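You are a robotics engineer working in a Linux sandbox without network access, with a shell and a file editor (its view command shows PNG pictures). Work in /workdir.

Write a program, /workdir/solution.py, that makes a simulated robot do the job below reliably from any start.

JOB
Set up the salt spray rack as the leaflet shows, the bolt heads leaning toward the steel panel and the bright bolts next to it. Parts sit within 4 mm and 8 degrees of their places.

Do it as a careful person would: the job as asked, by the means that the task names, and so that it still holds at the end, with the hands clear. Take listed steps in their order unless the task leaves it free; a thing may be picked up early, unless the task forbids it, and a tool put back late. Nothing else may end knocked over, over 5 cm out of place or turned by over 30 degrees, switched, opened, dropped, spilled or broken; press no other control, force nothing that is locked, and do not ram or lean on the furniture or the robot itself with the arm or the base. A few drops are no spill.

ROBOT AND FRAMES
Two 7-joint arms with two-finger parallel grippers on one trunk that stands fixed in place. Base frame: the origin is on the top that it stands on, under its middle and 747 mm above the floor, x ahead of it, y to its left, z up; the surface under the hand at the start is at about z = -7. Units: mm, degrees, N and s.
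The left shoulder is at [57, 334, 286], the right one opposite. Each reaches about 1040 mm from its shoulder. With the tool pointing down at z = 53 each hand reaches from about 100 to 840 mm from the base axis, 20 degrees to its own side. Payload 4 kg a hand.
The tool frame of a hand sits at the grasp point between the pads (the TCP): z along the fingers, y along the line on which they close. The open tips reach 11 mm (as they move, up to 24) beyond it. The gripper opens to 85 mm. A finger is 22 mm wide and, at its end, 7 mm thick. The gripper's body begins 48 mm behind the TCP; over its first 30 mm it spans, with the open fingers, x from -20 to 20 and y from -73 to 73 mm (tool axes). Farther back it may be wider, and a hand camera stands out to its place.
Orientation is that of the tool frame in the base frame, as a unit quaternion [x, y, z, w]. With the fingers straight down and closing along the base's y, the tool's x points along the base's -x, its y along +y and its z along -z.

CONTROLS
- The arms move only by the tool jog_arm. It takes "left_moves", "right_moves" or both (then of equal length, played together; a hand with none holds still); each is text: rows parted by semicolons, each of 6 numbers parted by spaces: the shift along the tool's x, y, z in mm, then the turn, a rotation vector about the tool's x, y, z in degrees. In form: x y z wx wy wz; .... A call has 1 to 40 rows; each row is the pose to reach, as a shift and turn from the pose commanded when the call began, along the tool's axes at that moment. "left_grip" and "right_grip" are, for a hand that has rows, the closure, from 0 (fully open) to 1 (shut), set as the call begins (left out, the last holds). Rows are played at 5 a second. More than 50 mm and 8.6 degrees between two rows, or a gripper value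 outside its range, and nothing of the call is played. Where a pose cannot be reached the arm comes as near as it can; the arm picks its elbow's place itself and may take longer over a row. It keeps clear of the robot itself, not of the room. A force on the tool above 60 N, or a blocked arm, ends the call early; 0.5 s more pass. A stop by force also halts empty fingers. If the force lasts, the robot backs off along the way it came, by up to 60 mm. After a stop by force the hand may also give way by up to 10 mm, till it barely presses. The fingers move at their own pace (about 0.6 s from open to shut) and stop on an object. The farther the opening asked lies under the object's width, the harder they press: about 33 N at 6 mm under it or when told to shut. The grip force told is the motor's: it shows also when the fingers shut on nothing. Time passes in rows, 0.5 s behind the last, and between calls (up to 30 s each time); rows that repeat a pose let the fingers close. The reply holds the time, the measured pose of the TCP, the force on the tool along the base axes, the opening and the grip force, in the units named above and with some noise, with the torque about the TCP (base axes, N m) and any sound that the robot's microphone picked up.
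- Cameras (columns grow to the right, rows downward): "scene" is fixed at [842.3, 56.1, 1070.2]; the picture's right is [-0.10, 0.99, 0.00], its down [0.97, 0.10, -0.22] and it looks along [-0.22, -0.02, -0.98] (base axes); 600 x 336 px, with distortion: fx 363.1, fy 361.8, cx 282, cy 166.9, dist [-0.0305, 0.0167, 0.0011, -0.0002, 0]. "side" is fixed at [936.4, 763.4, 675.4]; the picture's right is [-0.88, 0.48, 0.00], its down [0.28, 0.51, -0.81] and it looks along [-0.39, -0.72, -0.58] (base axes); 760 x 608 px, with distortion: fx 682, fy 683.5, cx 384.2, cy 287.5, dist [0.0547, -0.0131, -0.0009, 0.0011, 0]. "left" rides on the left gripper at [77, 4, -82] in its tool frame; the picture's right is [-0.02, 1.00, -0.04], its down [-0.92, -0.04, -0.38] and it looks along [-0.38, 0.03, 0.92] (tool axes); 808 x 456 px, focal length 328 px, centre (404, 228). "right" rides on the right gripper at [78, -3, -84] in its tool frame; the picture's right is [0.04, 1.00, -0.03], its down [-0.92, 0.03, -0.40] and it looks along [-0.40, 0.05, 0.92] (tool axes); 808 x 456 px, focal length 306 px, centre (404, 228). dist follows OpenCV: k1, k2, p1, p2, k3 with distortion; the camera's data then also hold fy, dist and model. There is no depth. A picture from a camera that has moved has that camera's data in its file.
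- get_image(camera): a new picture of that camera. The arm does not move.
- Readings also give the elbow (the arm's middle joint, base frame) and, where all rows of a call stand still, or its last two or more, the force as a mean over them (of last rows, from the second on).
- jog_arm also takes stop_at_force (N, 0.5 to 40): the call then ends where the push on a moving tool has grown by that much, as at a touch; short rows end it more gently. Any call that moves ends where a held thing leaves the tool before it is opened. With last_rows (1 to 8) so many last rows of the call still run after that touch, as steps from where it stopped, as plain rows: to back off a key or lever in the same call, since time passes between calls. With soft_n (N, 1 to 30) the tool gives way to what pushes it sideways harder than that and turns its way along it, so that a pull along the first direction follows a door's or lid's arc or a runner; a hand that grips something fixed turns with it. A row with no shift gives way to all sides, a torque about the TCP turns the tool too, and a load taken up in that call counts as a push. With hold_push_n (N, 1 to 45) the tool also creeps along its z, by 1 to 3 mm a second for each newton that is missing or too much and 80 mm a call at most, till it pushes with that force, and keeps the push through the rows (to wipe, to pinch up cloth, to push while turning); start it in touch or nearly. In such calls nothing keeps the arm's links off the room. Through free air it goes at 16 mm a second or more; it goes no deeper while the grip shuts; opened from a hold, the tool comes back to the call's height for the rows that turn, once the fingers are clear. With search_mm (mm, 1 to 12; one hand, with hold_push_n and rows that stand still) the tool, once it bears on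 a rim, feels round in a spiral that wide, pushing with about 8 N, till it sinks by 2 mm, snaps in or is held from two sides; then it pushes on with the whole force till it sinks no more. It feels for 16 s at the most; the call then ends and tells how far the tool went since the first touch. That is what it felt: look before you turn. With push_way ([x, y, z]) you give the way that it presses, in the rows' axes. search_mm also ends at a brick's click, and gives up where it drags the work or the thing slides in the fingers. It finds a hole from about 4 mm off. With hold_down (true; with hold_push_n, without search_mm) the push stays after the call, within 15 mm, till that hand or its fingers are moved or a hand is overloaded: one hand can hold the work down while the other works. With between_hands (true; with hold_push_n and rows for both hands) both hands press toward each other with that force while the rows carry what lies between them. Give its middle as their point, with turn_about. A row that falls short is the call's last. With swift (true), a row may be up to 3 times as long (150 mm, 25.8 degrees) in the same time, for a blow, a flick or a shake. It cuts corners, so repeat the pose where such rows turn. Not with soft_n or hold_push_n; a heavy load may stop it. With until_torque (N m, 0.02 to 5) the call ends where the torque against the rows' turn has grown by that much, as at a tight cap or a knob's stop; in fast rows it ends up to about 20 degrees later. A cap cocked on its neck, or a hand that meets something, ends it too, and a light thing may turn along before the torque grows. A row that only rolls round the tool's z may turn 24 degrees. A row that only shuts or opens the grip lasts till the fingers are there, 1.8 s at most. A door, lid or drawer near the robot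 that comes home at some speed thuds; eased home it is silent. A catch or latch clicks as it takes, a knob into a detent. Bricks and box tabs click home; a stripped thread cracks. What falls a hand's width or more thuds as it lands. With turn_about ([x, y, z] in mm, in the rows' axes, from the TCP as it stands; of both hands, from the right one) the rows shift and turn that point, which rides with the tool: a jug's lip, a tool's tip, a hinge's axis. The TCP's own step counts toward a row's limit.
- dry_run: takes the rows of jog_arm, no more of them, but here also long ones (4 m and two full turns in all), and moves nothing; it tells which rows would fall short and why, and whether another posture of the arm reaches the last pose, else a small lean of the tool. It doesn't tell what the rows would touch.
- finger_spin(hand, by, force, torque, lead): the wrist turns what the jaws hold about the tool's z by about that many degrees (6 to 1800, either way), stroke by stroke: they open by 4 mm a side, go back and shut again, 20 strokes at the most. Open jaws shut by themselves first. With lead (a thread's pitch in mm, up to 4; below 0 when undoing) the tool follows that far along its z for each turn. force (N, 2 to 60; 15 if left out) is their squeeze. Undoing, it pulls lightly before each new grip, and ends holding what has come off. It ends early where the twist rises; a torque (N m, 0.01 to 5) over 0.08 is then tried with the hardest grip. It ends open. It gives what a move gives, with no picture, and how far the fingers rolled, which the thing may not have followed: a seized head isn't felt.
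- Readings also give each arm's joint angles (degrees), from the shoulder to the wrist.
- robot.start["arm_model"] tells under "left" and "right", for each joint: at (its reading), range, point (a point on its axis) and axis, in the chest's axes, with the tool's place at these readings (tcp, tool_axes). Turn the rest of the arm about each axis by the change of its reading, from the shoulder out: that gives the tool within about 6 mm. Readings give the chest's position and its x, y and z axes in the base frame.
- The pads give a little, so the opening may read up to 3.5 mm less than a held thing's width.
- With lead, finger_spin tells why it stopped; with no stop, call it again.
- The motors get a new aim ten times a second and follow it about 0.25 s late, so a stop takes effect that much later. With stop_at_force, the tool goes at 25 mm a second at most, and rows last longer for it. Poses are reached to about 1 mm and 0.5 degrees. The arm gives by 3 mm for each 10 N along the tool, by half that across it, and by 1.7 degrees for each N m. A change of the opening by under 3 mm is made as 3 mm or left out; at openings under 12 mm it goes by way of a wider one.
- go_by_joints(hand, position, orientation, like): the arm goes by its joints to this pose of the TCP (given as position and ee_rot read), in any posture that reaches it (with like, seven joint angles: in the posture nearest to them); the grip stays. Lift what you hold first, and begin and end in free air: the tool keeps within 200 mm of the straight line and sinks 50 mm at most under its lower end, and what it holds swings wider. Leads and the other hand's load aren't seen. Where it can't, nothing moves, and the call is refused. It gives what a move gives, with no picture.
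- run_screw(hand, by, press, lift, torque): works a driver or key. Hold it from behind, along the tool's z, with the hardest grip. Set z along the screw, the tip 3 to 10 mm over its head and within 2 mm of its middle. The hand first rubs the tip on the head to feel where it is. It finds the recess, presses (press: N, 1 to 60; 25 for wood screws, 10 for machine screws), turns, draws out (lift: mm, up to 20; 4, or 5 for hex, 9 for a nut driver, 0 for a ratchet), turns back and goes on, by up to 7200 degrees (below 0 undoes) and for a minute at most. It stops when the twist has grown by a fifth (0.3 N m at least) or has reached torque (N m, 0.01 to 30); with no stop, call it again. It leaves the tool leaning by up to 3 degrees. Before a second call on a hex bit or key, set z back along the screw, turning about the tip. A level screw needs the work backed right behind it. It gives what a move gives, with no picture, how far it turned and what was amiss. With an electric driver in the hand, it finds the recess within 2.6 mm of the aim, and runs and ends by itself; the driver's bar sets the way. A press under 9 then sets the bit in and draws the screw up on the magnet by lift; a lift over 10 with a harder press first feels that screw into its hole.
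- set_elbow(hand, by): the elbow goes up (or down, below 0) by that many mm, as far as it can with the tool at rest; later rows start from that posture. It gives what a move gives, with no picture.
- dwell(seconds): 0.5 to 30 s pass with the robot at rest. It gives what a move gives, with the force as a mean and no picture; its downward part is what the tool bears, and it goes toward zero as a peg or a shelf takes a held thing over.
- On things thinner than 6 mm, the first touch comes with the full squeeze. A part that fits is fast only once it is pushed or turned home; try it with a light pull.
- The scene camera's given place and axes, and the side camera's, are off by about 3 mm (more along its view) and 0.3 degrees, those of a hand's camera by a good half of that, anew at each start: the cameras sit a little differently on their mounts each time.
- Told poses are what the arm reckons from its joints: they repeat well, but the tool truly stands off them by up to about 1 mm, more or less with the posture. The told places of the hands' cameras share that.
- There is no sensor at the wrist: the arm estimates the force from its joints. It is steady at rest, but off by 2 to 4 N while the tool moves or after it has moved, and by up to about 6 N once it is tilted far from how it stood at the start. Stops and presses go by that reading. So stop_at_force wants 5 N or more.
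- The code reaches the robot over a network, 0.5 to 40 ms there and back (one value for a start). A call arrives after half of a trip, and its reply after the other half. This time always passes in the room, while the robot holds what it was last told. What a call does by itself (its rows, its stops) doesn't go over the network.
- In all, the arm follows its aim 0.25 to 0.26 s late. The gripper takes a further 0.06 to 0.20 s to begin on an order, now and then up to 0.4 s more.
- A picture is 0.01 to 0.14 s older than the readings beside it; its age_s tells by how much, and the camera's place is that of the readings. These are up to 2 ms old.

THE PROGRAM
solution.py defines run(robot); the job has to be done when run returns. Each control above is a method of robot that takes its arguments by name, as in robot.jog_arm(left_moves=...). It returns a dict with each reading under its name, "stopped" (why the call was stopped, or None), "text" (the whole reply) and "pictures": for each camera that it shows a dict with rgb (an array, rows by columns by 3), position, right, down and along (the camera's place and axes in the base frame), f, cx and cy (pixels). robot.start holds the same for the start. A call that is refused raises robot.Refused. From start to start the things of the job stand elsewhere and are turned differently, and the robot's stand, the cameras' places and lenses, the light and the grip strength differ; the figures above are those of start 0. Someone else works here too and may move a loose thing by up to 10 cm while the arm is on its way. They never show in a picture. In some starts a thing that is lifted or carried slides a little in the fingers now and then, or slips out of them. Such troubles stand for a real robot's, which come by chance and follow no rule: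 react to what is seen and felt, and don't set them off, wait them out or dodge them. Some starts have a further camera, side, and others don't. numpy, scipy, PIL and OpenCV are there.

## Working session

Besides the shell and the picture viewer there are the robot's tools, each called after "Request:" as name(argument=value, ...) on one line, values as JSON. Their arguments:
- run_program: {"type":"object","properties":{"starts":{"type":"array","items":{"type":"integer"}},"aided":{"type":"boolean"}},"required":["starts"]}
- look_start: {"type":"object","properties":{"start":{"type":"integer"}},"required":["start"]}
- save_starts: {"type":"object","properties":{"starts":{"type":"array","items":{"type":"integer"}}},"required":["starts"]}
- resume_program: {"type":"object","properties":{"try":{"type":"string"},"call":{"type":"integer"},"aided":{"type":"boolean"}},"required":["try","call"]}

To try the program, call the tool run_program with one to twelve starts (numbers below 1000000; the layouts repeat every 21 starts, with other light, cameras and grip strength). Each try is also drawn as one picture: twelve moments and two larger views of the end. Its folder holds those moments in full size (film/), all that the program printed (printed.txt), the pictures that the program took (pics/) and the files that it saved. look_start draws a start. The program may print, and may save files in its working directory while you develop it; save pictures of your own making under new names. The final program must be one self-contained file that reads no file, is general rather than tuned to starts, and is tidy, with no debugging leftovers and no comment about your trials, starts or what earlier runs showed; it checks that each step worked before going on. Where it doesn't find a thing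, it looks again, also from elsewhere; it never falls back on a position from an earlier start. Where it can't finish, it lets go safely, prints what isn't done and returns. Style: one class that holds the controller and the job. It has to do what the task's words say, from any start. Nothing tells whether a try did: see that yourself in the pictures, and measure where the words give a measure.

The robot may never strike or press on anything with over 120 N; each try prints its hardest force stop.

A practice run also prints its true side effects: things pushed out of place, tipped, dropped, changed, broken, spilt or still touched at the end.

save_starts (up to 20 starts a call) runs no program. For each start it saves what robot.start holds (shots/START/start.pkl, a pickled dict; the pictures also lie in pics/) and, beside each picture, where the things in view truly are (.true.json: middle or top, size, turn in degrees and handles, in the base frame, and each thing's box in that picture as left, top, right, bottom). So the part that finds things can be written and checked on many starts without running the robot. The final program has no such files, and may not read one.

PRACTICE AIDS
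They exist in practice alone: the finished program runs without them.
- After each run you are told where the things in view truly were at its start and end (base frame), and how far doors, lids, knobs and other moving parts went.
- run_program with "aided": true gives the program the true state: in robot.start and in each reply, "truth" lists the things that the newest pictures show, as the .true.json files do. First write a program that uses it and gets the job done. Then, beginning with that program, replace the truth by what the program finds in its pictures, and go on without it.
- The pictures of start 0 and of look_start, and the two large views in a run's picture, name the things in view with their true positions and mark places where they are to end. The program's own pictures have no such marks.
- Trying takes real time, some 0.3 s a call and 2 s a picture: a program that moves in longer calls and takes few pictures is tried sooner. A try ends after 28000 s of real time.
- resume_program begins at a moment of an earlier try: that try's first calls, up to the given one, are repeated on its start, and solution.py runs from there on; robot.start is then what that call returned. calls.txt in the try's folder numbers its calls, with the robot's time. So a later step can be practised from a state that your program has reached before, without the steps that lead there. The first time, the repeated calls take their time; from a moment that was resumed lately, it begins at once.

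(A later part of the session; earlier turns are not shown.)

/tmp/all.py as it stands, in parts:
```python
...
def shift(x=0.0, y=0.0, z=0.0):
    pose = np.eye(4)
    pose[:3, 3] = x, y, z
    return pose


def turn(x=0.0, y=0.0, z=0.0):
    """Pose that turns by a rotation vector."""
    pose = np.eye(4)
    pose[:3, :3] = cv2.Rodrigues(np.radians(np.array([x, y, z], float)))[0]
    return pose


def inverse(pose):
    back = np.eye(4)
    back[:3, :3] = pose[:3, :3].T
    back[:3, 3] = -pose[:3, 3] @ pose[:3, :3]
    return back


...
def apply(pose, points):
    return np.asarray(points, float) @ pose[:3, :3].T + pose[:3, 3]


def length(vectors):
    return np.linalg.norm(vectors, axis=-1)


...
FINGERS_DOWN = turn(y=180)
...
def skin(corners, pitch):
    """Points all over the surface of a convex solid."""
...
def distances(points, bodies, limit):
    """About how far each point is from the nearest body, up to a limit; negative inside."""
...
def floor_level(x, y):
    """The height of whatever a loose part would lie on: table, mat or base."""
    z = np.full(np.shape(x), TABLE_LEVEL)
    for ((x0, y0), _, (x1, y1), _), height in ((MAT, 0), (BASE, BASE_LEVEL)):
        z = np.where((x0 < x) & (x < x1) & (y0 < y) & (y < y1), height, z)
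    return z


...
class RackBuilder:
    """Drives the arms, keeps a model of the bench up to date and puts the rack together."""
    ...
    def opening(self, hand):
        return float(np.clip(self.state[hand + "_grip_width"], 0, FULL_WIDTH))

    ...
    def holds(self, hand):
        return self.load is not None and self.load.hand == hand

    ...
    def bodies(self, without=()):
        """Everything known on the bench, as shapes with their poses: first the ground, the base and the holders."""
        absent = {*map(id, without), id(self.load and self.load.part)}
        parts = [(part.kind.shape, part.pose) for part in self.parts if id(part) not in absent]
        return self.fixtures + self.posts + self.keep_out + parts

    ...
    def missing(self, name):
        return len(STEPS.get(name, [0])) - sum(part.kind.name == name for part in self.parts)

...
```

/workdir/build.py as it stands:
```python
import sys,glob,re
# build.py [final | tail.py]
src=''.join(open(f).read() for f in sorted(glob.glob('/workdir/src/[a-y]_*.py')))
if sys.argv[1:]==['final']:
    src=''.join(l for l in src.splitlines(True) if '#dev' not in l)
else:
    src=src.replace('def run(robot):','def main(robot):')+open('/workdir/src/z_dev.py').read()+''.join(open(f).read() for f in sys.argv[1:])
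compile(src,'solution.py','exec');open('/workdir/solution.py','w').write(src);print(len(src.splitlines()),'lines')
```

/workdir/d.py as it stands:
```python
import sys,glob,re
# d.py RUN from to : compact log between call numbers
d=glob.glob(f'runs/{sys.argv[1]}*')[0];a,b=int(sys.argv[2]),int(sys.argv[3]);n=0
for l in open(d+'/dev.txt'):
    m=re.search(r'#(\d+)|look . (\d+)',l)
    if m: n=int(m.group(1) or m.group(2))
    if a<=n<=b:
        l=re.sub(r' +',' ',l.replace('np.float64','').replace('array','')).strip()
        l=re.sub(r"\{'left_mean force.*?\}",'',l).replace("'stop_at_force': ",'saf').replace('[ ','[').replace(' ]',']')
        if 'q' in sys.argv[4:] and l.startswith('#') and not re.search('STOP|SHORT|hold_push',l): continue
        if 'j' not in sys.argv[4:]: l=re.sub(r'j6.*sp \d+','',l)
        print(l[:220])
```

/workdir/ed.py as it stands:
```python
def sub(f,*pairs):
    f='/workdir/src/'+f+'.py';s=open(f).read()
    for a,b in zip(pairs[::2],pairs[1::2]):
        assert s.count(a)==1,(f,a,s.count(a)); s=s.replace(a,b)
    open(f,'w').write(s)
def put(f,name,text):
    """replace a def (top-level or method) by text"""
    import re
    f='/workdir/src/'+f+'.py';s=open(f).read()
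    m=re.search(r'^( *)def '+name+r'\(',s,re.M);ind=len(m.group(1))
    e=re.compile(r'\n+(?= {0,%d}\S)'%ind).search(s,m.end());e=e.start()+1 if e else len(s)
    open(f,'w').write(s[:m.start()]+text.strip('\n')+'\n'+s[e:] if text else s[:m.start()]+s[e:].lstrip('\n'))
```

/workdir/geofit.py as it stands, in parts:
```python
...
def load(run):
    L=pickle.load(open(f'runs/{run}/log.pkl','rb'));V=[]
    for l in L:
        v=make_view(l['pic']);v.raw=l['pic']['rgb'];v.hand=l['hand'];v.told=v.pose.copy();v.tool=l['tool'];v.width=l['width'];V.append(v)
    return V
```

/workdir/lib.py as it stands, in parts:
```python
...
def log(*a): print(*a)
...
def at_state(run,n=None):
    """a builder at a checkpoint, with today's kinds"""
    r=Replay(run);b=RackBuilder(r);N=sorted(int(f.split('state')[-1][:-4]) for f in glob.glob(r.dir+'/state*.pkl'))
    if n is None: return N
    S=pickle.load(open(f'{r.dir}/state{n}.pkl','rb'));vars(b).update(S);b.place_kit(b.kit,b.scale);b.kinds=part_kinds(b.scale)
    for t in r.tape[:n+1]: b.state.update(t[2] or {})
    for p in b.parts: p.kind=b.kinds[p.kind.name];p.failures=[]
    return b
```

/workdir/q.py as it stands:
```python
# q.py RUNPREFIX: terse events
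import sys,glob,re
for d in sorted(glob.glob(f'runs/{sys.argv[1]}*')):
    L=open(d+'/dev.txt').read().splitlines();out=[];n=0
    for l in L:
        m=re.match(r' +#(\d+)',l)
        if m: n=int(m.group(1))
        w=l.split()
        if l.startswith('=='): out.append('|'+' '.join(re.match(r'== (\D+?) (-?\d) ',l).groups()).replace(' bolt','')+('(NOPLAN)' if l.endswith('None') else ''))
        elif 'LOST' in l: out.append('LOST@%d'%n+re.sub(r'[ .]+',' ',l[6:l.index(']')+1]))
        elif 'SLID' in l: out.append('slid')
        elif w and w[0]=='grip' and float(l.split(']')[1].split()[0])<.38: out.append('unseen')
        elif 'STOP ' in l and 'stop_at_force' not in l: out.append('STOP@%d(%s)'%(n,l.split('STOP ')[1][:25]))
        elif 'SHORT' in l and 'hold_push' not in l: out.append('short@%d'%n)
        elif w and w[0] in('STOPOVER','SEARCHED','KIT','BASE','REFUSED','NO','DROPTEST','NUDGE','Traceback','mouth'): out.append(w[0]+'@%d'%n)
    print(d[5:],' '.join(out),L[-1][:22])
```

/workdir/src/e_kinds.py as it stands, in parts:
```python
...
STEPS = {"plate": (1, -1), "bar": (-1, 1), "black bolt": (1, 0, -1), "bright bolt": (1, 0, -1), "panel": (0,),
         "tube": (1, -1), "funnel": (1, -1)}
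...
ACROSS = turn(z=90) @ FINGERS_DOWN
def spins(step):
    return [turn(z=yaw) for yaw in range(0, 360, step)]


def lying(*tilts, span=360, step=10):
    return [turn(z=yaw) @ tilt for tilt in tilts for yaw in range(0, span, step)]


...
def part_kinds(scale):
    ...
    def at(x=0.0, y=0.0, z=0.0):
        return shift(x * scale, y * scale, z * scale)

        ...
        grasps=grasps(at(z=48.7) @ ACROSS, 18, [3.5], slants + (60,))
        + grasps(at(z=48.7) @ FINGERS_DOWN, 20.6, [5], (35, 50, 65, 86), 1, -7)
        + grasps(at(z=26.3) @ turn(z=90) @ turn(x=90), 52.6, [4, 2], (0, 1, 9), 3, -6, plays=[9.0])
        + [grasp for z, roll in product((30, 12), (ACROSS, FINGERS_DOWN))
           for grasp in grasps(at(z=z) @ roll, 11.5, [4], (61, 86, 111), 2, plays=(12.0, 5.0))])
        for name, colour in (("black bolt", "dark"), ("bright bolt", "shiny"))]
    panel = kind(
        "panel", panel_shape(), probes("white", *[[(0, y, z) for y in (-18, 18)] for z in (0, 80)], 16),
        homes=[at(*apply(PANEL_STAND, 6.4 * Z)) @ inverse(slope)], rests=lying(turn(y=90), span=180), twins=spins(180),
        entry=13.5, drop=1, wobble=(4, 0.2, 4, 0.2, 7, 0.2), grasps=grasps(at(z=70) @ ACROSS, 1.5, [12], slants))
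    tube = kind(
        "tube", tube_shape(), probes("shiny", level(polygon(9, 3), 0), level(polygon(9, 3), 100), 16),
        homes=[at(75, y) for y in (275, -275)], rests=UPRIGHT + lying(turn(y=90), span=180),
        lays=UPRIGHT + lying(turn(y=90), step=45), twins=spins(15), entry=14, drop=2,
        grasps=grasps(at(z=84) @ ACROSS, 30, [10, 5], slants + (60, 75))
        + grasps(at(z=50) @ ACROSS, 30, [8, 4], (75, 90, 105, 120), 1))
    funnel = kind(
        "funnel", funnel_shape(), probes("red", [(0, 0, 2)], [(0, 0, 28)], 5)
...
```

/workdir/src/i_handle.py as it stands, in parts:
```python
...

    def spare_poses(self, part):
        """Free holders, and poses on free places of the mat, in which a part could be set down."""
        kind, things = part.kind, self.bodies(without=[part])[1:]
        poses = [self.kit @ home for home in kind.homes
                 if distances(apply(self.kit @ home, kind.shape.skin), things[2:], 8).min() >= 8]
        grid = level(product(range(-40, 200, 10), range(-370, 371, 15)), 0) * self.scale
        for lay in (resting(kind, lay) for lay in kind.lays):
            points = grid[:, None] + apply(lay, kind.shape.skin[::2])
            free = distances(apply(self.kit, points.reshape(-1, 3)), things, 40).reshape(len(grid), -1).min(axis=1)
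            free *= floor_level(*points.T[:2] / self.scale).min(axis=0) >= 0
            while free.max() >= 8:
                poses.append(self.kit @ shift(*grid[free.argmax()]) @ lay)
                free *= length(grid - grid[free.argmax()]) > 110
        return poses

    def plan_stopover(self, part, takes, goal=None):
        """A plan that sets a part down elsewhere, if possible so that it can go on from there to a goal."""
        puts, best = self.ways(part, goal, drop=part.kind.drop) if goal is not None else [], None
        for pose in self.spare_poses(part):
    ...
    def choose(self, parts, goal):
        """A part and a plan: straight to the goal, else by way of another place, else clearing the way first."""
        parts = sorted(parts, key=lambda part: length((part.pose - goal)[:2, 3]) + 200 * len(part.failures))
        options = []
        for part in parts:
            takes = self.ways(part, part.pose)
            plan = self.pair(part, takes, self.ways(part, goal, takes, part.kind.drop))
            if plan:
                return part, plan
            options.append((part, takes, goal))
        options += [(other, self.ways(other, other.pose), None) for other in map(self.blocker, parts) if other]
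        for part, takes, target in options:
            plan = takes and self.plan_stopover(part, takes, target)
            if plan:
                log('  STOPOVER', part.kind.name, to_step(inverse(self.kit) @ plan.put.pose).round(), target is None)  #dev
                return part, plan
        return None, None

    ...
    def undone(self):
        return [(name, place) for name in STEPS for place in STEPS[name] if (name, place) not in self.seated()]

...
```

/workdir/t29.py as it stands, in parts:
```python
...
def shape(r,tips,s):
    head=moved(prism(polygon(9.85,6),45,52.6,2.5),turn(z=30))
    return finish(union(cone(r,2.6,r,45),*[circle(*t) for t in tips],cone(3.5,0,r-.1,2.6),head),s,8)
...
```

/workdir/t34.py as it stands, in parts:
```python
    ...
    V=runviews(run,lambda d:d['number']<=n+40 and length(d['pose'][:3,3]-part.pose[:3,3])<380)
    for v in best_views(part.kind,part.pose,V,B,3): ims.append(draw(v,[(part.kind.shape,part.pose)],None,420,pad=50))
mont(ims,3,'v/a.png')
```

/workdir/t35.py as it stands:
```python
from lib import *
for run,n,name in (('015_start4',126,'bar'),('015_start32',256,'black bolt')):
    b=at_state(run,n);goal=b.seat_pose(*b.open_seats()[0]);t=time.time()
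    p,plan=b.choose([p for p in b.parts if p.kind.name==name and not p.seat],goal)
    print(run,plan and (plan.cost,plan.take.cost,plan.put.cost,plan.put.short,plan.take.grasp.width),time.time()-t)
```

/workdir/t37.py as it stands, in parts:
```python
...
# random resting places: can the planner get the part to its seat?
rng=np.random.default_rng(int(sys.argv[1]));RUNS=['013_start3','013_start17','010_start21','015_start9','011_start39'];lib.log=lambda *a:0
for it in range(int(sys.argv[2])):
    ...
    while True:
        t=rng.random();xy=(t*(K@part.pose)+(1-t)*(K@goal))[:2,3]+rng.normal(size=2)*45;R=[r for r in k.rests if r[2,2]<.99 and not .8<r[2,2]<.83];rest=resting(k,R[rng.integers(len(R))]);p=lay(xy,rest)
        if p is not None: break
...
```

```bash
cd /workdir && python3 - <<'E'
from ed import *
put('i_handle','spare_poses','''
    def spare_poses(self, part):
        """Free holders, and poses on free places of the mat (for a plate, of the base too), to set a part down in."""
        kind, things = part.kind, self.bodies(without=[part])[1:]
        poses = [self.kit @ home for home in kind.homes
                 if distances(apply(self.kit @ home, kind.shape.skin), things[2:], 8).min() >= 8]
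        grid = np.array([(x, y, floor_level(x, y) * (kind.name == "plate"))
                         for x, y in product(range(-40, 200, 10), range(-370, 371, 15))]) * self.scale
        for lay in (resting(kind, lay) for lay in kind.lays):
            # Over the base the points are raised, so that it doesn't count as an obstacle.
            points = grid[:, None] * (1, 1, 1.6) + apply(lay, kind.shape.skin[::2])
            free = distances(apply(self.kit, points.reshape(-1, 3)), things, 40).reshape(len(grid), -1).min(axis=1)
            free *= np.ptp(floor_level(*points.T[:2] / self.scale), axis=0) == 0
            while free.max() >= 8:
                poses.append(self.kit @ shift(*grid[free.argmax()]) @ lay)
                free *= length(grid - grid[free.argmax()]) > 110
        return poses
''')
sub('i_handle','''        parts = sorted(parts, key=lambda part: length((part.pose - goal)[:2, 3]) + 200 * len(part.failures))
''','''        space = apply(goal, parts[0].kind.shape.skin)
        parts = [part for part in parts if distances(space, [(part.kind.shape, part.pose)], 9).min() < 5] or parts
        parts.sort(key=lambda part: length((part.pose - goal)[:2, 3]) + 200 * len(part.failures))
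''')
sub('e_kinds','''rests=lying(turn(y=90), span=180), twins=spins(180),
        entry=13.5, drop=1, wobble=(4, 0.2, 4, 0.2, 7, 0.2), grasps=grasps(at(z=70) @ ACROSS, 1.5, [12], slants))''',
'''rests=lying(turn(y=80), turn(y=50)),
        twins=[flip @ spin for flip in (np.eye(4), at(z=80) @ turn(y=180)) for spin in spins(180)],
        entry=13.5, drop=1, wobble=(4, 0.2, 4, 0.2, 7, 0.2),
        grasps=grasps(at(z=70) @ ACROSS, 1.5, [12], slants) + grasps(at(z=72) @ FINGERS_DOWN, 50.4, [5], (30, 42), 9))''')
E
pkill -f t37.py; rm -f stuck.pkl; sed -i 's/t=rng.random();xy/t=rng.random()**2*.7;xy/; s/015_start9/016_start47/' t37.py
cat > x_drop.py <<'E'

_jog = RackBuilder.jog; _rng = []; _plan = {}
CHANCE = {'plate': .6, 'bar': .15, 'black bolt': .1, 'bright bolt': .25, 'tube': .5, 'funnel': .4, 'panel': 0}
WORD = {'plate': 'side plate', 'bar': 'specimen bar', 'black bolt': 'black', 'bright bolt': 'bright', 'tube': 'measuring tube', 'funnel': 'funnel', 'panel': 'reference panel'}
def jog(self, hand, goals, **options):
    if not _rng: _rng.append(np.random.default_rng(int(abs(self.state['left_position'][0] + self.state['right_position'][1]) * 1000) + globals().get('SEED', 0)))
    rng = _rng[0]
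    if self.holds(hand) and not options:
        name = self.load.part.kind.name; seat = self.undone()[0]
        if seat not in _plan: _plan[seat] = int(rng.integers(6, 24)) if rng.random() < CHANCE[name] else 1e9
        k = _plan[seat]; _plan[seat] -= len(goals)
        if k < len(goals):
            _plan[seat] = 1e9; w = self.opening(hand); log('  DROPTEST', name, k, len(goals)); goals = goals + goals[-1:]
            if k and not _jog(self, hand, goals[:k]): return False
            _jog(self, hand, goals[k:k + 2], **{hand + '_grip': 1 - (w + 12) / 85})
            _jog(self, hand, [shift(z=15) @ goals[k + 1]] * 2)
            _jog(self, hand, [self.aim[hand]] * 2, **{hand + '_grip': min(1 - (w - 10) / 85, 1)})
            self.state['stopped'] = 'dropped'; return False
    return _jog(self, hand, goals, **options)
RackBuilder.jog = jog
_find = RackBuilder.find_parts
def find_parts(self, views):
    if self.parts:
        for name in STEPS:
            if self.missing(name):
                T = {tuple(x['centre']): x for t in self.robot.tape[-6:] if t[2] for x in t[2].get('truth', []) if WORD[name] in x['name'] and 'centre' in x}
                for c, x in T.items():
                    if all(length(apply(p.pose, p.kind.middle) - c) > 8 for p in self.parts if p.kind.name == name): log('   TRUE', name, apply(inverse(self.kit), c).round(), 'tilt', x['tilt'], 'yaw', x['yaw'])
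    return _find(self, views)
RackBuilder.find_parts = find_parts
E
python3 t35.py && (nohup nice python3 t37.py 1 25 plate "black bolt" tube > /tmp/mc.txt 2>&1 &) ; python3 build.py x_drop.py
```

```text
  STOPOVER bar [ 137. -157.    9.   -8.  -19.  -45.] False
015_start4 (np.float64(3.7272876412580986), np.float64(1.4212523532335366), np.float64(0.483828137474679), 0.0, np.float64(33.30665869268506)) 10.942023515701294
  STOPOVER tube [ 70. 258.   0.  -0.  -0.  15.] True
015_start32 (np.float64(20.11111111111111), np.float64(0.0), np.float64(0.0), 0.0, np.float64(28.173181346057408)) 36.65706729888916
1952 lines
```

Request:
run_program(starts=[11,12,14,16,19,36], aided=true)

```text
start 11: the program ran to its end; ended at 1199 s after 635 calls; force stops 0; side effects: none; picture: runs/017_start11/film.png
truly, at the start (base frame, mm): notched side plate middle [461.0, -147.0, 48.0], turned 85.0 degrees; sloping specimen bar middle [673.0, -52.0, 11.0], turned -139.0 degrees; bright specimen bolt middle [671.0, 402.0, 29.0], turned 98.0 degrees; bright specimen bolt middle [700.0, 416.0, 29.0], turned -147.0 degrees; bright specimen bolt middle [596.0, -218.0, 31.0], turned 107.0 degrees; fog measuring tube middle [555.0, -181.0, 51.0], turned 148.0 degrees; fog funnel middle [384.0, -307.0, 54.0], turned 145.0 degrees; notched side plate middle [496.0, 256.0, 48.0], turned 85.0 degrees; sloping specimen bar middle [647.0, 148.0, 20.0], turned 85.0 degrees; black specimen bolt middle [641.0, 302.0, 31.0], turned 82.0 degrees; black specimen bolt middle [593.0, -258.0, 31.0], turned 170.0 degrees; black specimen bolt middle [561.0, -299.0, 29.0], turned 152.0 degrees; fog measuring tube middle [568.0, 434.0, 51.0], turned 149.0 degrees; fog funnel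 middle [473.0, 396.0, 54.0], turned 156.0 degrees; steel reference panel middle [590.0, 238.0, 45.0], turned 85.0 degrees; salt spray rack leaflet middle [226.0, 101.0, 129.0], turned 80.0 degrees
truly, at the end (base frame, mm): notched side plate middle [476.0, -26.0, 49.0], turned 85.0 degrees; sloping specimen bar middle [510.0, 51.0, 82.0], turned 85.0 degrees; bright specimen bolt middle [511.0, 96.0, 71.0], turned 85.0 degrees; bright specimen bolt middle [507.0, 51.0, 71.0], turned -94.0 degrees; bright specimen bolt middle [503.0, 6.0, 71.0], turned 31.0 degrees; fog measuring tube middle [603.0, 304.0, 48.0], turned 124.0 degrees; fog funnel middle [384.0, -307.0, 54.0], turned 145.0 degrees; notched side plate middle [489.0, 133.0, 49.0], turned 85.0 degrees; sloping specimen bar middle [454.0, 56.0, 82.0], turned 85.0 degrees; black specimen bolt middle [455.0, 101.0, 71.0], turned 143.0 degrees; black specimen bolt middle [451.0, 56.0, 71.0], turned 85.0 degrees; black specimen bolt middle [447.0, 11.0, 71.0], turned 138.0 degrees; fog measuring tube middle [494.0, 173.0, 55.0], turned 135.0 degrees; fog funnel middle [473.0, 396.0, 54.0], turned 156.0 degrees; steel reference panel middle [556.0, 47.0, 62.0], turned 85.0 degrees; orange cloth middle [368.0, 636.0, 14.0], its own corners [[267.0, 564.0, 17.0], [321.0, 650.0, 0.0], [462.0, 659.0, -3.0], [334.0, 597.0, 38.0]], 23% lying open
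Not in the rack: tube, funnel, funnel

start 12: the program ran to its end; ended at 336 s after 197 calls; force stops 0; side effects: none; picture: runs/017_start12/film.png
truly, at the start (base frame, mm): notched side plate middle [544.0, -260.0, 43.0], turned 130.0 degrees; sloping specimen bar middle [649.0, -26.0, 0.0], turned 130.0 degrees; bright specimen bolt middle [700.0, -260.0, 23.0], turned 128.0 degrees; bright specimen bolt middle [328.0, 206.0, 26.0], turned -14.0 degrees; bright specimen bolt middle [714.0, -185.0, 23.0], turned -121.0 degrees; fog measuring tube middle [616.0, -177.0, 45.0], turned 137.0 degrees; fog funnel middle [656.0, -326.0, 48.0], turned -24.0 degrees; notched side plate middle [286.0, 42.0, 43.0], turned 130.0 degrees; sloping specimen bar middle [465.0, 74.0, 15.0], turned 130.0 degrees; black specimen bolt middle [354.0, 176.0, 26.0], turned 1.0 degrees; black specimen bolt middle [756.0, -324.0, 23.0], turned 125.0 degrees; black specimen bolt middle [253.0, 246.0, 23.0], turned 84.0 degrees; fog measuring tube middle [160.0, 288.0, 38.0], turned 159.0 degrees; fog funnel middle [160.0, 144.0, 48.0], turned -104.0 degrees; steel reference panel middle [363.0, 96.0, 40.0], turned 130.0 degrees; salt spray rack leaflet middle [254.0, -270.0, 124.0], turned 130.0 degrees
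truly, at the end (base frame, mm): notched side plate middle [469.0, -165.0, 44.0], turned 130.0 degrees; sloping specimen bar middle [397.0, -124.0, 76.0], turned 131.0 degrees; bright specimen bolt middle [700.0, -260.0, 23.0], turned 128.0 degrees; bright specimen bolt middle [328.0, 206.0, 26.0], turned -14.0 degrees; bright specimen bolt middle [714.0, -185.0, 23.0], turned -121.0 degrees; fog measuring tube middle [616.0, -177.0, 45.0], turned 137.0 degrees; fog funnel middle [656.0, -326.0, 48.0], turned -24.0 degrees; notched side plate middle [367.0, -46.0, 44.0], turned 131.0 degrees; sloping specimen bar middle [458.0, 67.0, 15.0], turned 130.0 degrees; black specimen bolt middle [354.0, 176.0, 26.0], turned 1.0 degrees; black specimen bolt middle [756.0, -324.0, 23.0], turned 125.0 degrees; black specimen bolt middle [253.0, 246.0, 23.0], turned 84.0 degrees; fog measuring tube middle [160.0, 288.0, 38.0], turned 159.0 degrees; fog funnel middle [160.0, 144.0, 48.0], turned -104.0 degrees; steel reference panel middle [363.0, 96.0, 40.0], turned 130.0 degrees; salt spray rack leaflet middle [254.0, -270.0, 124.0], turned 130.0 degrees
Not in the rack: bar, black bolt, black bolt, black bolt, bright bolt, bright bolt, bright bolt, panel, tube, tube, funnel, funnel

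start 14: the program ran to its end; ended at 856 s after 506 calls; force stops 0; side effects: none; picture: runs/017_start14/film.png
truly, at the start (base frame, mm): notched side plate middle [451.0, -157.0, 52.0], turned 85.0 degrees; sloping specimen bar middle [628.0, -72.0, 22.0], turned 85.0 degrees; bright specimen bolt middle [635.0, 445.0, 31.0], turned -163.0 degrees; bright specimen bolt middle [591.0, -274.0, 34.0], turned -50.0 degrees; bright specimen bolt middle [641.0, 319.0, 34.0], turned -57.0 degrees; fog measuring tube middle [525.0, -223.0, 55.0], turned 2.0 degrees; fog funnel middle [378.0, -279.0, 58.0], turned -161.0 degrees; notched side plate middle [487.0, 270.0, 52.0], turned 85.0 degrees; sloping specimen bar middle [639.0, 150.0, 22.0], turned -92.0 degrees; black specimen bolt middle [626.0, -243.0, 31.0], turned -126.0 degrees; black specimen bolt middle [694.0, 359.0, 31.0], turned 62.0 degrees; black specimen bolt middle [558.0, -336.0, 31.0], turned -137.0 degrees; fog measuring tube middle [424.0, 359.0, 55.0], turned -150.0 degrees; fog funnel middle [545.0, 440.0, 58.0], turned -167.0 degrees; steel reference panel middle [587.0, 251.0, 49.0], turned 85.0 degrees; spray rack base middle [493.0, 54.0, 26.0], turned 85.0 degrees
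truly, at the end (base frame, mm): notched side plate middle [467.0, -29.0, 53.0], turned 85.0 degrees; sloping specimen bar middle [503.0, 53.0, 88.0], turned 85.0 degrees; bright specimen bolt middle [496.0, 6.0, 77.0], turned -153.0 degrees; bright specimen bolt middle [500.0, 53.0, 77.0], turned 27.0 degrees; bright specimen bolt middle [504.0, 101.0, 77.0], turned 28.0 degrees; fog measuring tube middle [463.0, -70.0, 59.0], turned 164.0 degrees; fog funnel middle [463.0, -70.0, 146.0], turned 172.0 degrees; notched side plate middle [481.0, 140.0, 53.0], turned 85.0 degrees; sloping specimen bar middle [444.0, 58.0, 88.0], turned 85.0 degrees; black specimen bolt middle [440.0, 59.0, 77.0], turned -38.0 degrees; black specimen bolt middle [444.0, 107.0, 77.0], turned 143.0 degrees; black specimen bolt middle [437.0, 11.0, 77.0], turned -36.0 degrees; fog measuring tube middle [484.0, 182.0, 59.0], turned 131.0 degrees; fog funnel middle [484.0, 182.0, 146.0], turned 78.0 degrees; steel reference panel middle [552.0, 49.0, 67.0], turned 85.0 degrees; orange cloth middle [361.0, 637.0, 15.0], its own corners [[261.0, 565.0, 18.0], [314.0, 651.0, 1.0], [456.0, 661.0, -2.0], [328.0, 599.0, 39.0]], 23% lying open

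start 16: the program ran to its end; ended at 1181 s after 556 calls; force stops 0; side effects: spray funnel0 on the floor; picture: runs/017_start16/film.png
truly, at the start (base frame, mm): notched side plate middle [626.0, -220.0, 48.0], turned 137.0 degrees; sloping specimen bar middle [665.0, -40.0, 20.0], turned -43.0 degrees; bright specimen bolt middle [353.0, 223.0, 31.0], turned -51.0 degrees; bright specimen bolt middle [381.0, 258.0, 29.0], turned 160.0 degrees; bright specimen bolt middle [765.0, -114.0, 29.0], turned -62.0 degrees; fog measuring tube middle [691.0, -261.0, 51.0], turned -18.0 degrees; fog funnel middle [763.0, -334.0, 54.0], turned 102.0 degrees; notched side plate middle [330.0, 53.0, 48.0], turned 137.0 degrees; sloping specimen bar middle [498.0, 100.0, 20.0], turned -41.0 degrees; black specimen bolt middle [793.0, -183.0, 31.0], turned 152.0 degrees; black specimen bolt middle [822.0, -210.0, 31.0], turned -68.0 degrees; black specimen bolt middle [277.0, 303.0, 21.0], turned -164.0 degrees; fog measuring tube middle [242.0, 217.0, 51.0], turned 90.0 degrees; fog funnel middle [146.0, 181.0, 46.0], turned -146.0 degrees; steel reference panel middle [401.0, 116.0, 45.0], turned 137.0 degrees; salt spray rack leaflet middle [416.0, -325.0, 129.0], turned 138.0 degrees
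truly, at the end (base frame, mm): notched side plate middle [540.0, -134.0, 49.0], turned 138.0 degrees; sloping specimen bar middle [500.0, -60.0, 82.0], turned 137.0 degrees; bright specimen bolt middle [465.0, -31.0, 71.0], turned 15.0 degrees; bright specimen bolt middle [531.0, -93.0, 71.0], turned -164.0 degrees; bright specimen bolt middle [498.0, -62.0, 71.0], turned -43.0 degrees; fog measuring tube middle [573.0, -155.0, 56.0], turned -13.0 degrees; fog funnel middle [501.0, 1094.0, -716.0], turned 25.0 degrees; notched side plate middle [423.0, -26.0, 49.0], turned 137.0 degrees; sloping specimen bar middle [463.0, -101.0, 82.0], turned 137.0 degrees; black specimen bolt middle [428.0, -73.0, 71.0], turned -166.0 degrees; black specimen bolt middle [461.0, -103.0, 71.0], turned -44.0 degrees; black specimen bolt middle [493.0, -134.0, 71.0], turned -100.0 degrees; fog measuring tube middle [394.0, 1.0, 55.0], turned 77.0 degrees; fog funnel middle [394.0, 1.0, 136.0], turned 115.0 degrees; steel reference panel middle [531.0, -26.0, 62.0], turned -43.0 degrees; salt spray rack leaflet middle [416.0, -325.0, 129.0], turned 138.0 degrees
Not in the rack: tube, funnel

start 19: the program ran to its end; ended at 339 s after 205 calls; force stops 0; side effects: none; picture: runs/017_start19/film.png
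truly, at the start (base frame, mm): notched side plate middle [450.0, -105.0, 46.0], turned 97.0 degrees; sloping specimen bar middle [681.0, -58.0, 1.0], turned -86.0 degrees; bright specimen bolt middle [563.0, -243.0, 26.0], turned -31.0 degrees; bright specimen bolt middle [558.0, -197.0, 26.0], turned 110.0 degrees; bright specimen bolt middle [634.0, -128.0, 26.0], turned 33.0 degrees; fog measuring tube middle [537.0, -95.0, 49.0], turned -154.0 degrees; fog funnel middle [470.0, -234.0, 56.0], turned 30.0 degrees; notched side plate middle [402.0, 305.0, 46.0], turned 97.0 degrees; sloping specimen bar middle [576.0, 229.0, 17.0], turned -83.0 degrees; black specimen bolt middle [538.0, 382.0, 29.0], turned 112.0 degrees; black specimen bolt middle [615.0, 429.0, 19.0], turned -78.0 degrees; black specimen bolt middle [608.0, 505.0, 19.0], turned 62.0 degrees; fog measuring tube middle [456.0, 486.0, 49.0], turned 101.0 degrees; fog funnel middle [313.0, 474.0, 52.0], turned 29.0 degrees; steel reference panel middle [500.0, 307.0, 43.0], turned 97.0 degrees; spray rack base middle [449.0, 103.0, 21.0], turned 97.0 degrees
truly, at the end (base frame, mm): notched side plate middle [440.0, 19.0, 47.0], turned 97.0 degrees; sloping specimen bar middle [682.0, -58.0, 1.0], turned -83.0 degrees; bright specimen bolt middle [563.0, -243.0, 26.0], turned -31.0 degrees; bright specimen bolt middle [558.0, -197.0, 26.0], turned 110.0 degrees; bright specimen bolt middle [634.0, -128.0, 26.0], turned 33.0 degrees; fog measuring tube middle [537.0, -95.0, 49.0], turned -154.0 degrees; fog funnel middle [470.0, -234.0, 56.0], turned 30.0 degrees; notched side plate middle [421.0, 182.0, 47.0], turned 97.0 degrees; sloping specimen bar middle [402.0, 97.0, 81.0], turned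 97.0 degrees; black specimen bolt middle [538.0, 382.0, 29.0], turned 112.0 degrees; black specimen bolt middle [615.0, 429.0, 19.0], turned -78.0 degrees; black specimen bolt middle [608.0, 505.0, 19.0], turned 62.0 degrees; fog measuring tube middle [456.0, 486.0, 49.0], turned 101.0 degrees; fog funnel middle [313.0, 474.0, 52.0], turned 29.0 degrees; steel reference panel middle [500.0, 307.0, 43.0], turned 97.0 degrees; orange cloth middle [202.0, 647.0, 11.0], its own corners [[118.0, 556.0, 14.0], [153.0, 652.0, -3.0], [290.0, 689.0, -6.0], [177.0, 603.0, 35.0]], 23% lying open
Not in the rack: bar, black bolt, black bolt, black bolt, bright bolt, bright bolt, bright bolt, panel, tube, tube, funnel, funnel

start 36: the program ran to its end; ended at 891 s after 464 calls; force stops 0; side effects: none; picture: runs/017_start36/film.png
truly, at the start (base frame, mm): notched side plate middle [216.0, -117.0, 50.0], turned 49.0 degrees; sloping specimen bar middle [401.0, -231.0, 11.0], turned 46.0 degrees; bright specimen bolt middle [218.0, -294.0, 31.0], turned -178.0 degrees; bright specimen bolt middle [242.0, -271.0, 31.0], turned 49.0 degrees; bright specimen bolt middle [646.0, 170.0, 33.0], turned -16.0 degrees; fog measuring tube middle [194.0, -201.0, 53.0], turned -80.0 degrees; fog funnel middle [70.0, -155.0, 48.0], turned 70.0 degrees; notched side plate middle [476.0, 187.0, 50.0], turned 49.0 degrees; sloping specimen bar middle [536.0, 13.0, 22.0], turned -131.0 degrees; black specimen bolt middle [594.0, 149.0, 31.0], turned -7.0 degrees; black specimen bolt middle [286.0, -219.0, 31.0], turned 96.0 degrees; black specimen bolt middle [733.0, 215.0, 31.0], turned 133.0 degrees; fog measuring tube middle [613.0, 372.0, 45.0], turned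 -46.0 degrees; fog funnel middle [561.0, 279.0, 59.0], turned -62.0 degrees; steel reference panel middle [542.0, 119.0, 47.0], turned 49.0 degrees; salt spray rack leaflet middle [236.0, 256.0, 131.0], turned 54.0 degrees
truly, at the end (base frame, mm): notched side plate middle [297.0, -28.0, 51.0], turned 49.0 degrees; sloping specimen bar middle [369.0, 14.0, 83.0], turned 49.0 degrees; bright specimen bolt middle [338.0, -18.0, 73.0], turned -131.0 degrees; bright specimen bolt middle [367.0, 15.0, 73.0], turned -8.0 degrees; bright specimen bolt middle [396.0, 49.0, 73.0], turned 59.0 degrees; fog measuring tube middle [427.0, 121.0, 56.0], turned -84.0 degrees; fog funnel middle [272.0, -58.0, 137.0], turned 102.0 degrees; notched side plate middle [401.0, 92.0, 51.0], turned 49.0 degrees; sloping specimen bar middle [328.0, 50.0, 83.0], turned 49.0 degrees; black specimen bolt middle [355.0, 86.0, 73.0], turned -9.0 degrees; black specimen bolt middle [325.0, 52.0, 73.0], turned 172.0 degrees; black specimen bolt middle [297.0, 18.0, 73.0], turned 106.0 degrees; fog measuring tube middle [272.0, -58.0, 56.0], turned 6.0 degrees; fog funnel middle [426.0, 121.0, 137.0], turned -97.0 degrees; steel reference panel middle [404.0, -16.0, 64.0], turned 49.0 degrees; orange cloth middle [594.0, 572.0, 16.0], its own corners [[471.0, 572.0, 17.0], [564.0, 611.0, 2.0], [686.0, 536.0, 1.0], [545.0, 560.0, 40.0]], 23% lying open
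```

```bash
cd /workdir; python3 q.py 017; for k in plate black tube; do echo $k $(grep -c "^$k" /tmp/mc.txt) $(grep "^$k" /tmp/mc.txt | grep -c NONE); done; grep NONE /tmp/mc.txt | head -40
```

```text
017_start11 |plate 1 slid slid |plate -1 DROPTEST@65 LOST@71 plate [ -0 -80 69 ] |bar -1 |bar 1 slid NO@117 |bar 1 slid slid |black 1 STOP@165(stopped in row 9 (left ha) LOST@165 black bolt [136 261 56 ] |black 1 |black 0 |black -1 DROPTEST@222 LOST@226 black bolt [ 85 -221 158 ] STOPOVER@236 |black -1 STOPOVER@257 |black -1 |black -1 |bright 1 DROPTEST@309 LOST@313 bright bolt [ 132 -208 96 ] |bright 1 |bright 1 |bright 0 |bright -1 slid |panel 0 slid |tube 1 |tube -1 DROPTEST@448 LOST@452 tube [ 70 259 195 ] |tube -1(NOPLAN) |tube -1(NOPLAN) KIT@560 KIT@562 calls 635 real 1682.01
017_start12 |plate 1 DROPTEST@39 LOST@45 plate [-0 78 67 ] |plate -1 |bar -1 DROPTEST@78 LOST@82 bar [127 85 135 ] |bar -1 |bar 1(NOPLAN) LOST@111 bar [142 105 16 ] |bar 1(NOPLAN) LOST@121 bar [142 105 16 ] |bar 1(NOPLAN) LOST@131 bar [142 105 16 ] |bar 1(NOPLAN) LOST@141 bar [142 105 16 ] |bar 1(NOPLAN) LOST@151 bar [142 105 16 ] |bar 1(NOPLAN) LOST@162 bar [142 105 16 ] |bar 1(NOPLAN) LOST@172 bar [142 105 16 ] |bar 1(NOPLAN) LOST@183 bar [142 105 16 ] calls 197 real 500.395
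017_start14 |plate 1 |plate -1 DROPTEST@50 LOST@53 plate [ -1 -180 105 ] |plate -1 |bar -1 |bar 1 DROPTEST@110 LOST@114 bar [ 30 -0 138 ] |bar 1 |black 1 |black 0 |black -1 |bright 1 DROPTEST@209 LOST@213 bright bolt [144 276 73 ] |bright 1 |bright 0 slid slid slid slid |bright -1 |panel 0 slid |tube 1 DROPTEST@325 LOST@329 tube [-75 298 160 ] |tube 1 |tube -1 |funnel 1 DROPTEST@388 LOST@392 funnel [ 39 389 152 ] |funnel 1 STOP@412(stopped in row 10 (left h) LOST@412 funnel [ 20 352 161 ] |funnel 1 slid |funnel -1 DROPTEST@458 LOST@462 funnel [ -0 -126 196 ] |funnel -1 slid BASE@494 KIT@494 BASE@494 KIT@494 calls 506 real 1230.20
017_start16 |plate 1 DROPTEST@33 LOST@37 plate [ 0 80 98 ] |plate -1 |bar -1 slid slid slid |bar 1 |black 1 |black 0 |black -1 |bright 1 |bright 0 slid slid slid |bright -1 |panel 0 |tube 1 |tube -1 DROPTEST@281 LOST@285 tube [ 10 -277 157 ] |tube -1 |funnel 1 DROPTEST@324 LOST@328 funnel [-29 282 173 ] |funnel 1 |funnel -1 DROPTEST@369 LOST@373 funnel [ 1 -119 186 ] |funnel -1(NOPLAN) LOST@399 tube [ 0 -119 50 ] short@410 short@411 short@412 short@415 short@416 short@417 short@418 short@421 short@422 short@423 short@424 short@427 short@428 short@429 short@430 short@433 |tube -1 short@510 short@511 short@512 short@515 |tube -1 short@517 short@518 short@519 short@522 |tube -1 short@524 short@525 short@526 short@529 short@530 |tube -1 short@531 short@532 short@533 short@536 short@537 |tube -1 short@541 short@542 short@543 short@546 short@547 |tube -1 short@548 short@549 short@550 short@553 short@554 calls 556 real 1619.54
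017_start19 |plate 1 DROPTEST@35 LOST@40 plate [-0 81 71 ] |plate -1 DROPTEST@53 LOST@57 plate [ -5 -206 89 ] |plate -1 |bar -1 |bar 1(NOPLAN) LOST@104 bar [ 230 -186 0 ] |bar 1 DROPTEST@125 LOST@129 bar [ 237 -186 42 ] |bar 1(NOPLAN) LOST@138 bar [ 231 -187 1 ] |bar 1(NOPLAN) LOST@148 bar [ 231 -187 1 ] |bar 1(NOPLAN) LOST@159 bar [ 231 -187 1 ] |bar 1(NOPLAN) LOST@170 bar [ 231 -186 1 ] |bar 1(NOPLAN) LOST@180 bar [ 231 -187 1 ] |bar 1(NOPLAN) LOST@191 bar [ 231 -187 1 ] calls 205 real 495.869
017_start36 |plate 1 DROPTEST@37 LOST@41 plate [ -5 200 147 ] |plate 1 |plate -1 |bar -1 |bar 1 |black 1 |black 0 |black -1 slid |bright 1 DROPTEST@190 LOST@194 bright bolt [124 220 145 ] |bright 1 slid |bright 0 |bright -1 |panel 0 |tube 1 DROPTEST@300 LOST@304 tube [-21 430 83 ] mouth@319 |tube 1 STOPOVER@342 |tube -1 DROPTEST@354 LOST@358 tube [-75 434 178 ] mouth@379 STOPOVER@379 |tube -1 |tube -1 |funnel 1 |funnel -1 calls 464 real 1346.38
plate 25 3
black 25 14
tube 25 5
black bolt 013_start3 136 [-39.  66.] axis [-1.  -0.2] ['NONE'] 1
tube 013_start3 307 [-43. 102.] axis [ 1. -0.] ['NONE'] 3
black bolt 013_start17 246 [ 64. 159.] axis [ 1.  -0.2] ['NONE'] 1
black bolt 011_start39 100 [30. 69.] axis [-1.  0.] ['NONE'] 2
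plate 013_start3 52 [-57.  -3.] axis [0.8 0.6] ['NONE'] 0
plate 010_start21 40 [ 14. 127.] axis [0.3 0.9] ['NONE'] 0
black bolt 010_start21 148 [ 9. 24.] axis [0.9 0.5] ['NONE'] 1
tube 016_start47 242 [ 18. 297.] axis [0.5 0.9] ['NONE'] 3
black bolt 011_start39 138 [ 26. -38.] axis [ 0.9 -0.3] ['NONE'] 1
black bolt 013_start3 136 [27. 46.] axis [0. 1.] ['NONE'] 1
black bolt 013_start17 246 [-47.  57.] axis [-0.8 -0.6] ['NONE'] 1
black bolt 010_start21 122 [ 64. 194.] axis [0. 1.] ['NONE'] 1
black bolt 011_start39 118 [ 20. -46.] axis [ 1.  -0.2] ['NONE'] 1
tube 013_start17 359 [-13. 297.] axis [0.9 0.3] ['NONE'] 2
black bolt 010_start21 168 [-48. -86.] axis [ 0.6 -0.8] ['NONE'] 1
tube 010_start21 311 [  22. -114.] axis [0.9 0.5] ['NONE'] 3
black bolt 016_start47 118 [ 13. -49.] axis [ 0.6 -0.8] ['NONE'] 1
tube 016_start47 262 [ -38. -158.] axis [ 1. -0.] ['NONE'] 3
black bolt 011_start39 118 [-55.  31.] axis [0.3 0.9] ['NONE'] 1
plate 016_start47 41 [  10. -102.] axis [ 0.9 -0.5] ['44.9', '44.9', '44.9', '44.9', 'NONE'] 27
black bolt 016_start47 118 [23. 25.] axis [-0.  1.] ['NONE'] 1
black bolt 011_start39 100 [ 64. -44.] axis [0.3 0.9] ['NONE'] 1
```

```bash
cd /workdir && sed -i 's/best_views(part.kind,part.pose,V,B,3)/best_views(part.kind,part.pose,V,B,2)/; s/None,420,pad=50/None,330,pad=50/; s/mont(ims,3/mont(ims,4/' t34.py; python3 t34.py 017_start12 121 bar && cp v/a.png v/b.png; python3 t34.py 017_start19 148 bar; cat > stack.py <<'E'
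import cv2,numpy as np
a,b=cv2.imread('v/b.png'),cv2.imread('v/a.png');w=max(a.shape[1],b.shape[1]);cv2.imwrite('v/a.png',np.vstack([np.pad(x,((0,0),(0,w-x.shape[1]),(0,0))) for x in (a,b)]))
E
python3 stack.py;  python3 d.py 017_start19 114 126 q | cut -c1-150
```

```text
look l 115 [0. -0.8 -0.1] [97] [117.]
confirm bar 0.509 0.805 [259. 228.] 0.773 tilt 16.235
missing {}
== bar 1 115 ('right', 'costs', ([0.96, 1.75, 0.]), 'short', 0, 'lean', [6, 10])
look r 120 [0.3 -0. 0.] [371] [439.]
follow bar [0.24 -0.13 0.65 0.35 -2.21 -0.] 0.933 [208] [218.] 1
look r 122 [0.2 -0.2 -0.1] [274] [324.]
follow bar [-0.15 -0.01 0. -0.2 1.13 0.05] 0.861 [212 220] [221. 276.] 1
gripped 32.659 31.7
DROPTEST bar 7 9Traceback (most recent call last):
  File "/workdir/t34.py", line 4, in <module>
    b=at_state(run,n);goal=b.seat_pose(*b.open_seats()[0]);ims=[]
  File "/workdir/lib.py", line 66, in at_state
    S=pickle.load(open(f'{r.dir}/state{n}.pkl','rb'));vars(b).update(S);b.place_kit(b.kit,b.scale);b.kinds=part_kinds(b.scale)
                  ~~~~^^^^^^^^^^^^^^^^^^^^^^^^^^^^^^
FileNotFoundError: [Errno 2] No such file or directory: '/workdir/runs/017_start12/state121.pkl'
Traceback (most recent call last):
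  File "/workdir/t34.py", line 4, in <module>
    b=at_state(run,n);goal=b.seat_pose(*b.open_seats()[0]);ims=[]
  File "/workdir/lib.py", line 66, in at_state
    S=pickle.load(open(f'{r.dir}/state{n}.pkl','rb'));vars(b).update(S);b.place_kit(b.kit,b.scale);b.kinds=part_kinds(b.scale)
                  ~~~~^^^^^^^^^^^^^^^^^^^^^^^^^^^^^^
FileNotFoundError: [Errno 2] No such file or directory: '/workdir/runs/017_start19/state148.pkl'
```

View /workdir/v/a.png

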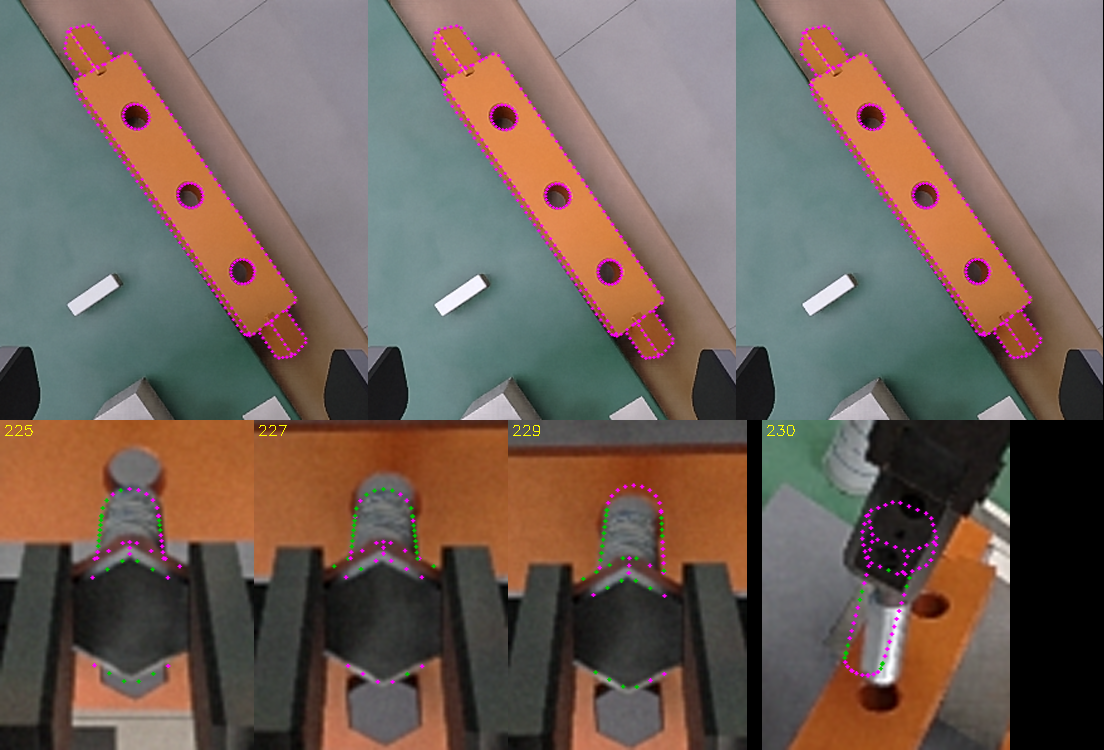

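```bash
cd /workdir && sed -i 's/    if n is None: return N/    if n is None: return N\n    n=min(N,key=lambda m:abs(m-n))/' lib.py; python3 t34.py 017_start12 121 bar && cp v/a.png v/b.png && python3 t34.py 017_start19 148 bar && python3 stack.py
```

```text
[141.7  105.35  16.28   0.57  86.41  -0.48] mid [141.7  105.35  16.28] base [457.95  66.51  15.07] low 0.19002296543211727
0 takes 0 direct
reachable [('-11.6', '0.5', 'left', '203', '68', '658'), ('-11.6', '0.4', 'left', '188', '68', '658'), ('-12.7', '0.5', 'left', '202', '68', '657'), ('-12.7', '0.4', 'left', '187', '68', '657')]
roomy []
[ 231.1  -186.56    0.57  -21.83   -0.38 -178.64] mid [ 231.1  -186.56    0.57] base [681.86 -57.49   0.73] low -7.793817795478458
0 takes 0 direct
reachable [('0.0', '0.6', 'right', '113', '4', '707'), ('0.0', '0.6', 'right', '98', '4', '707'), ('-0.7', '0.3', 'right', '110', '11', '692'), ('-0.7', '0.3', 'right', '101', '11', '692')]
roomy []
```

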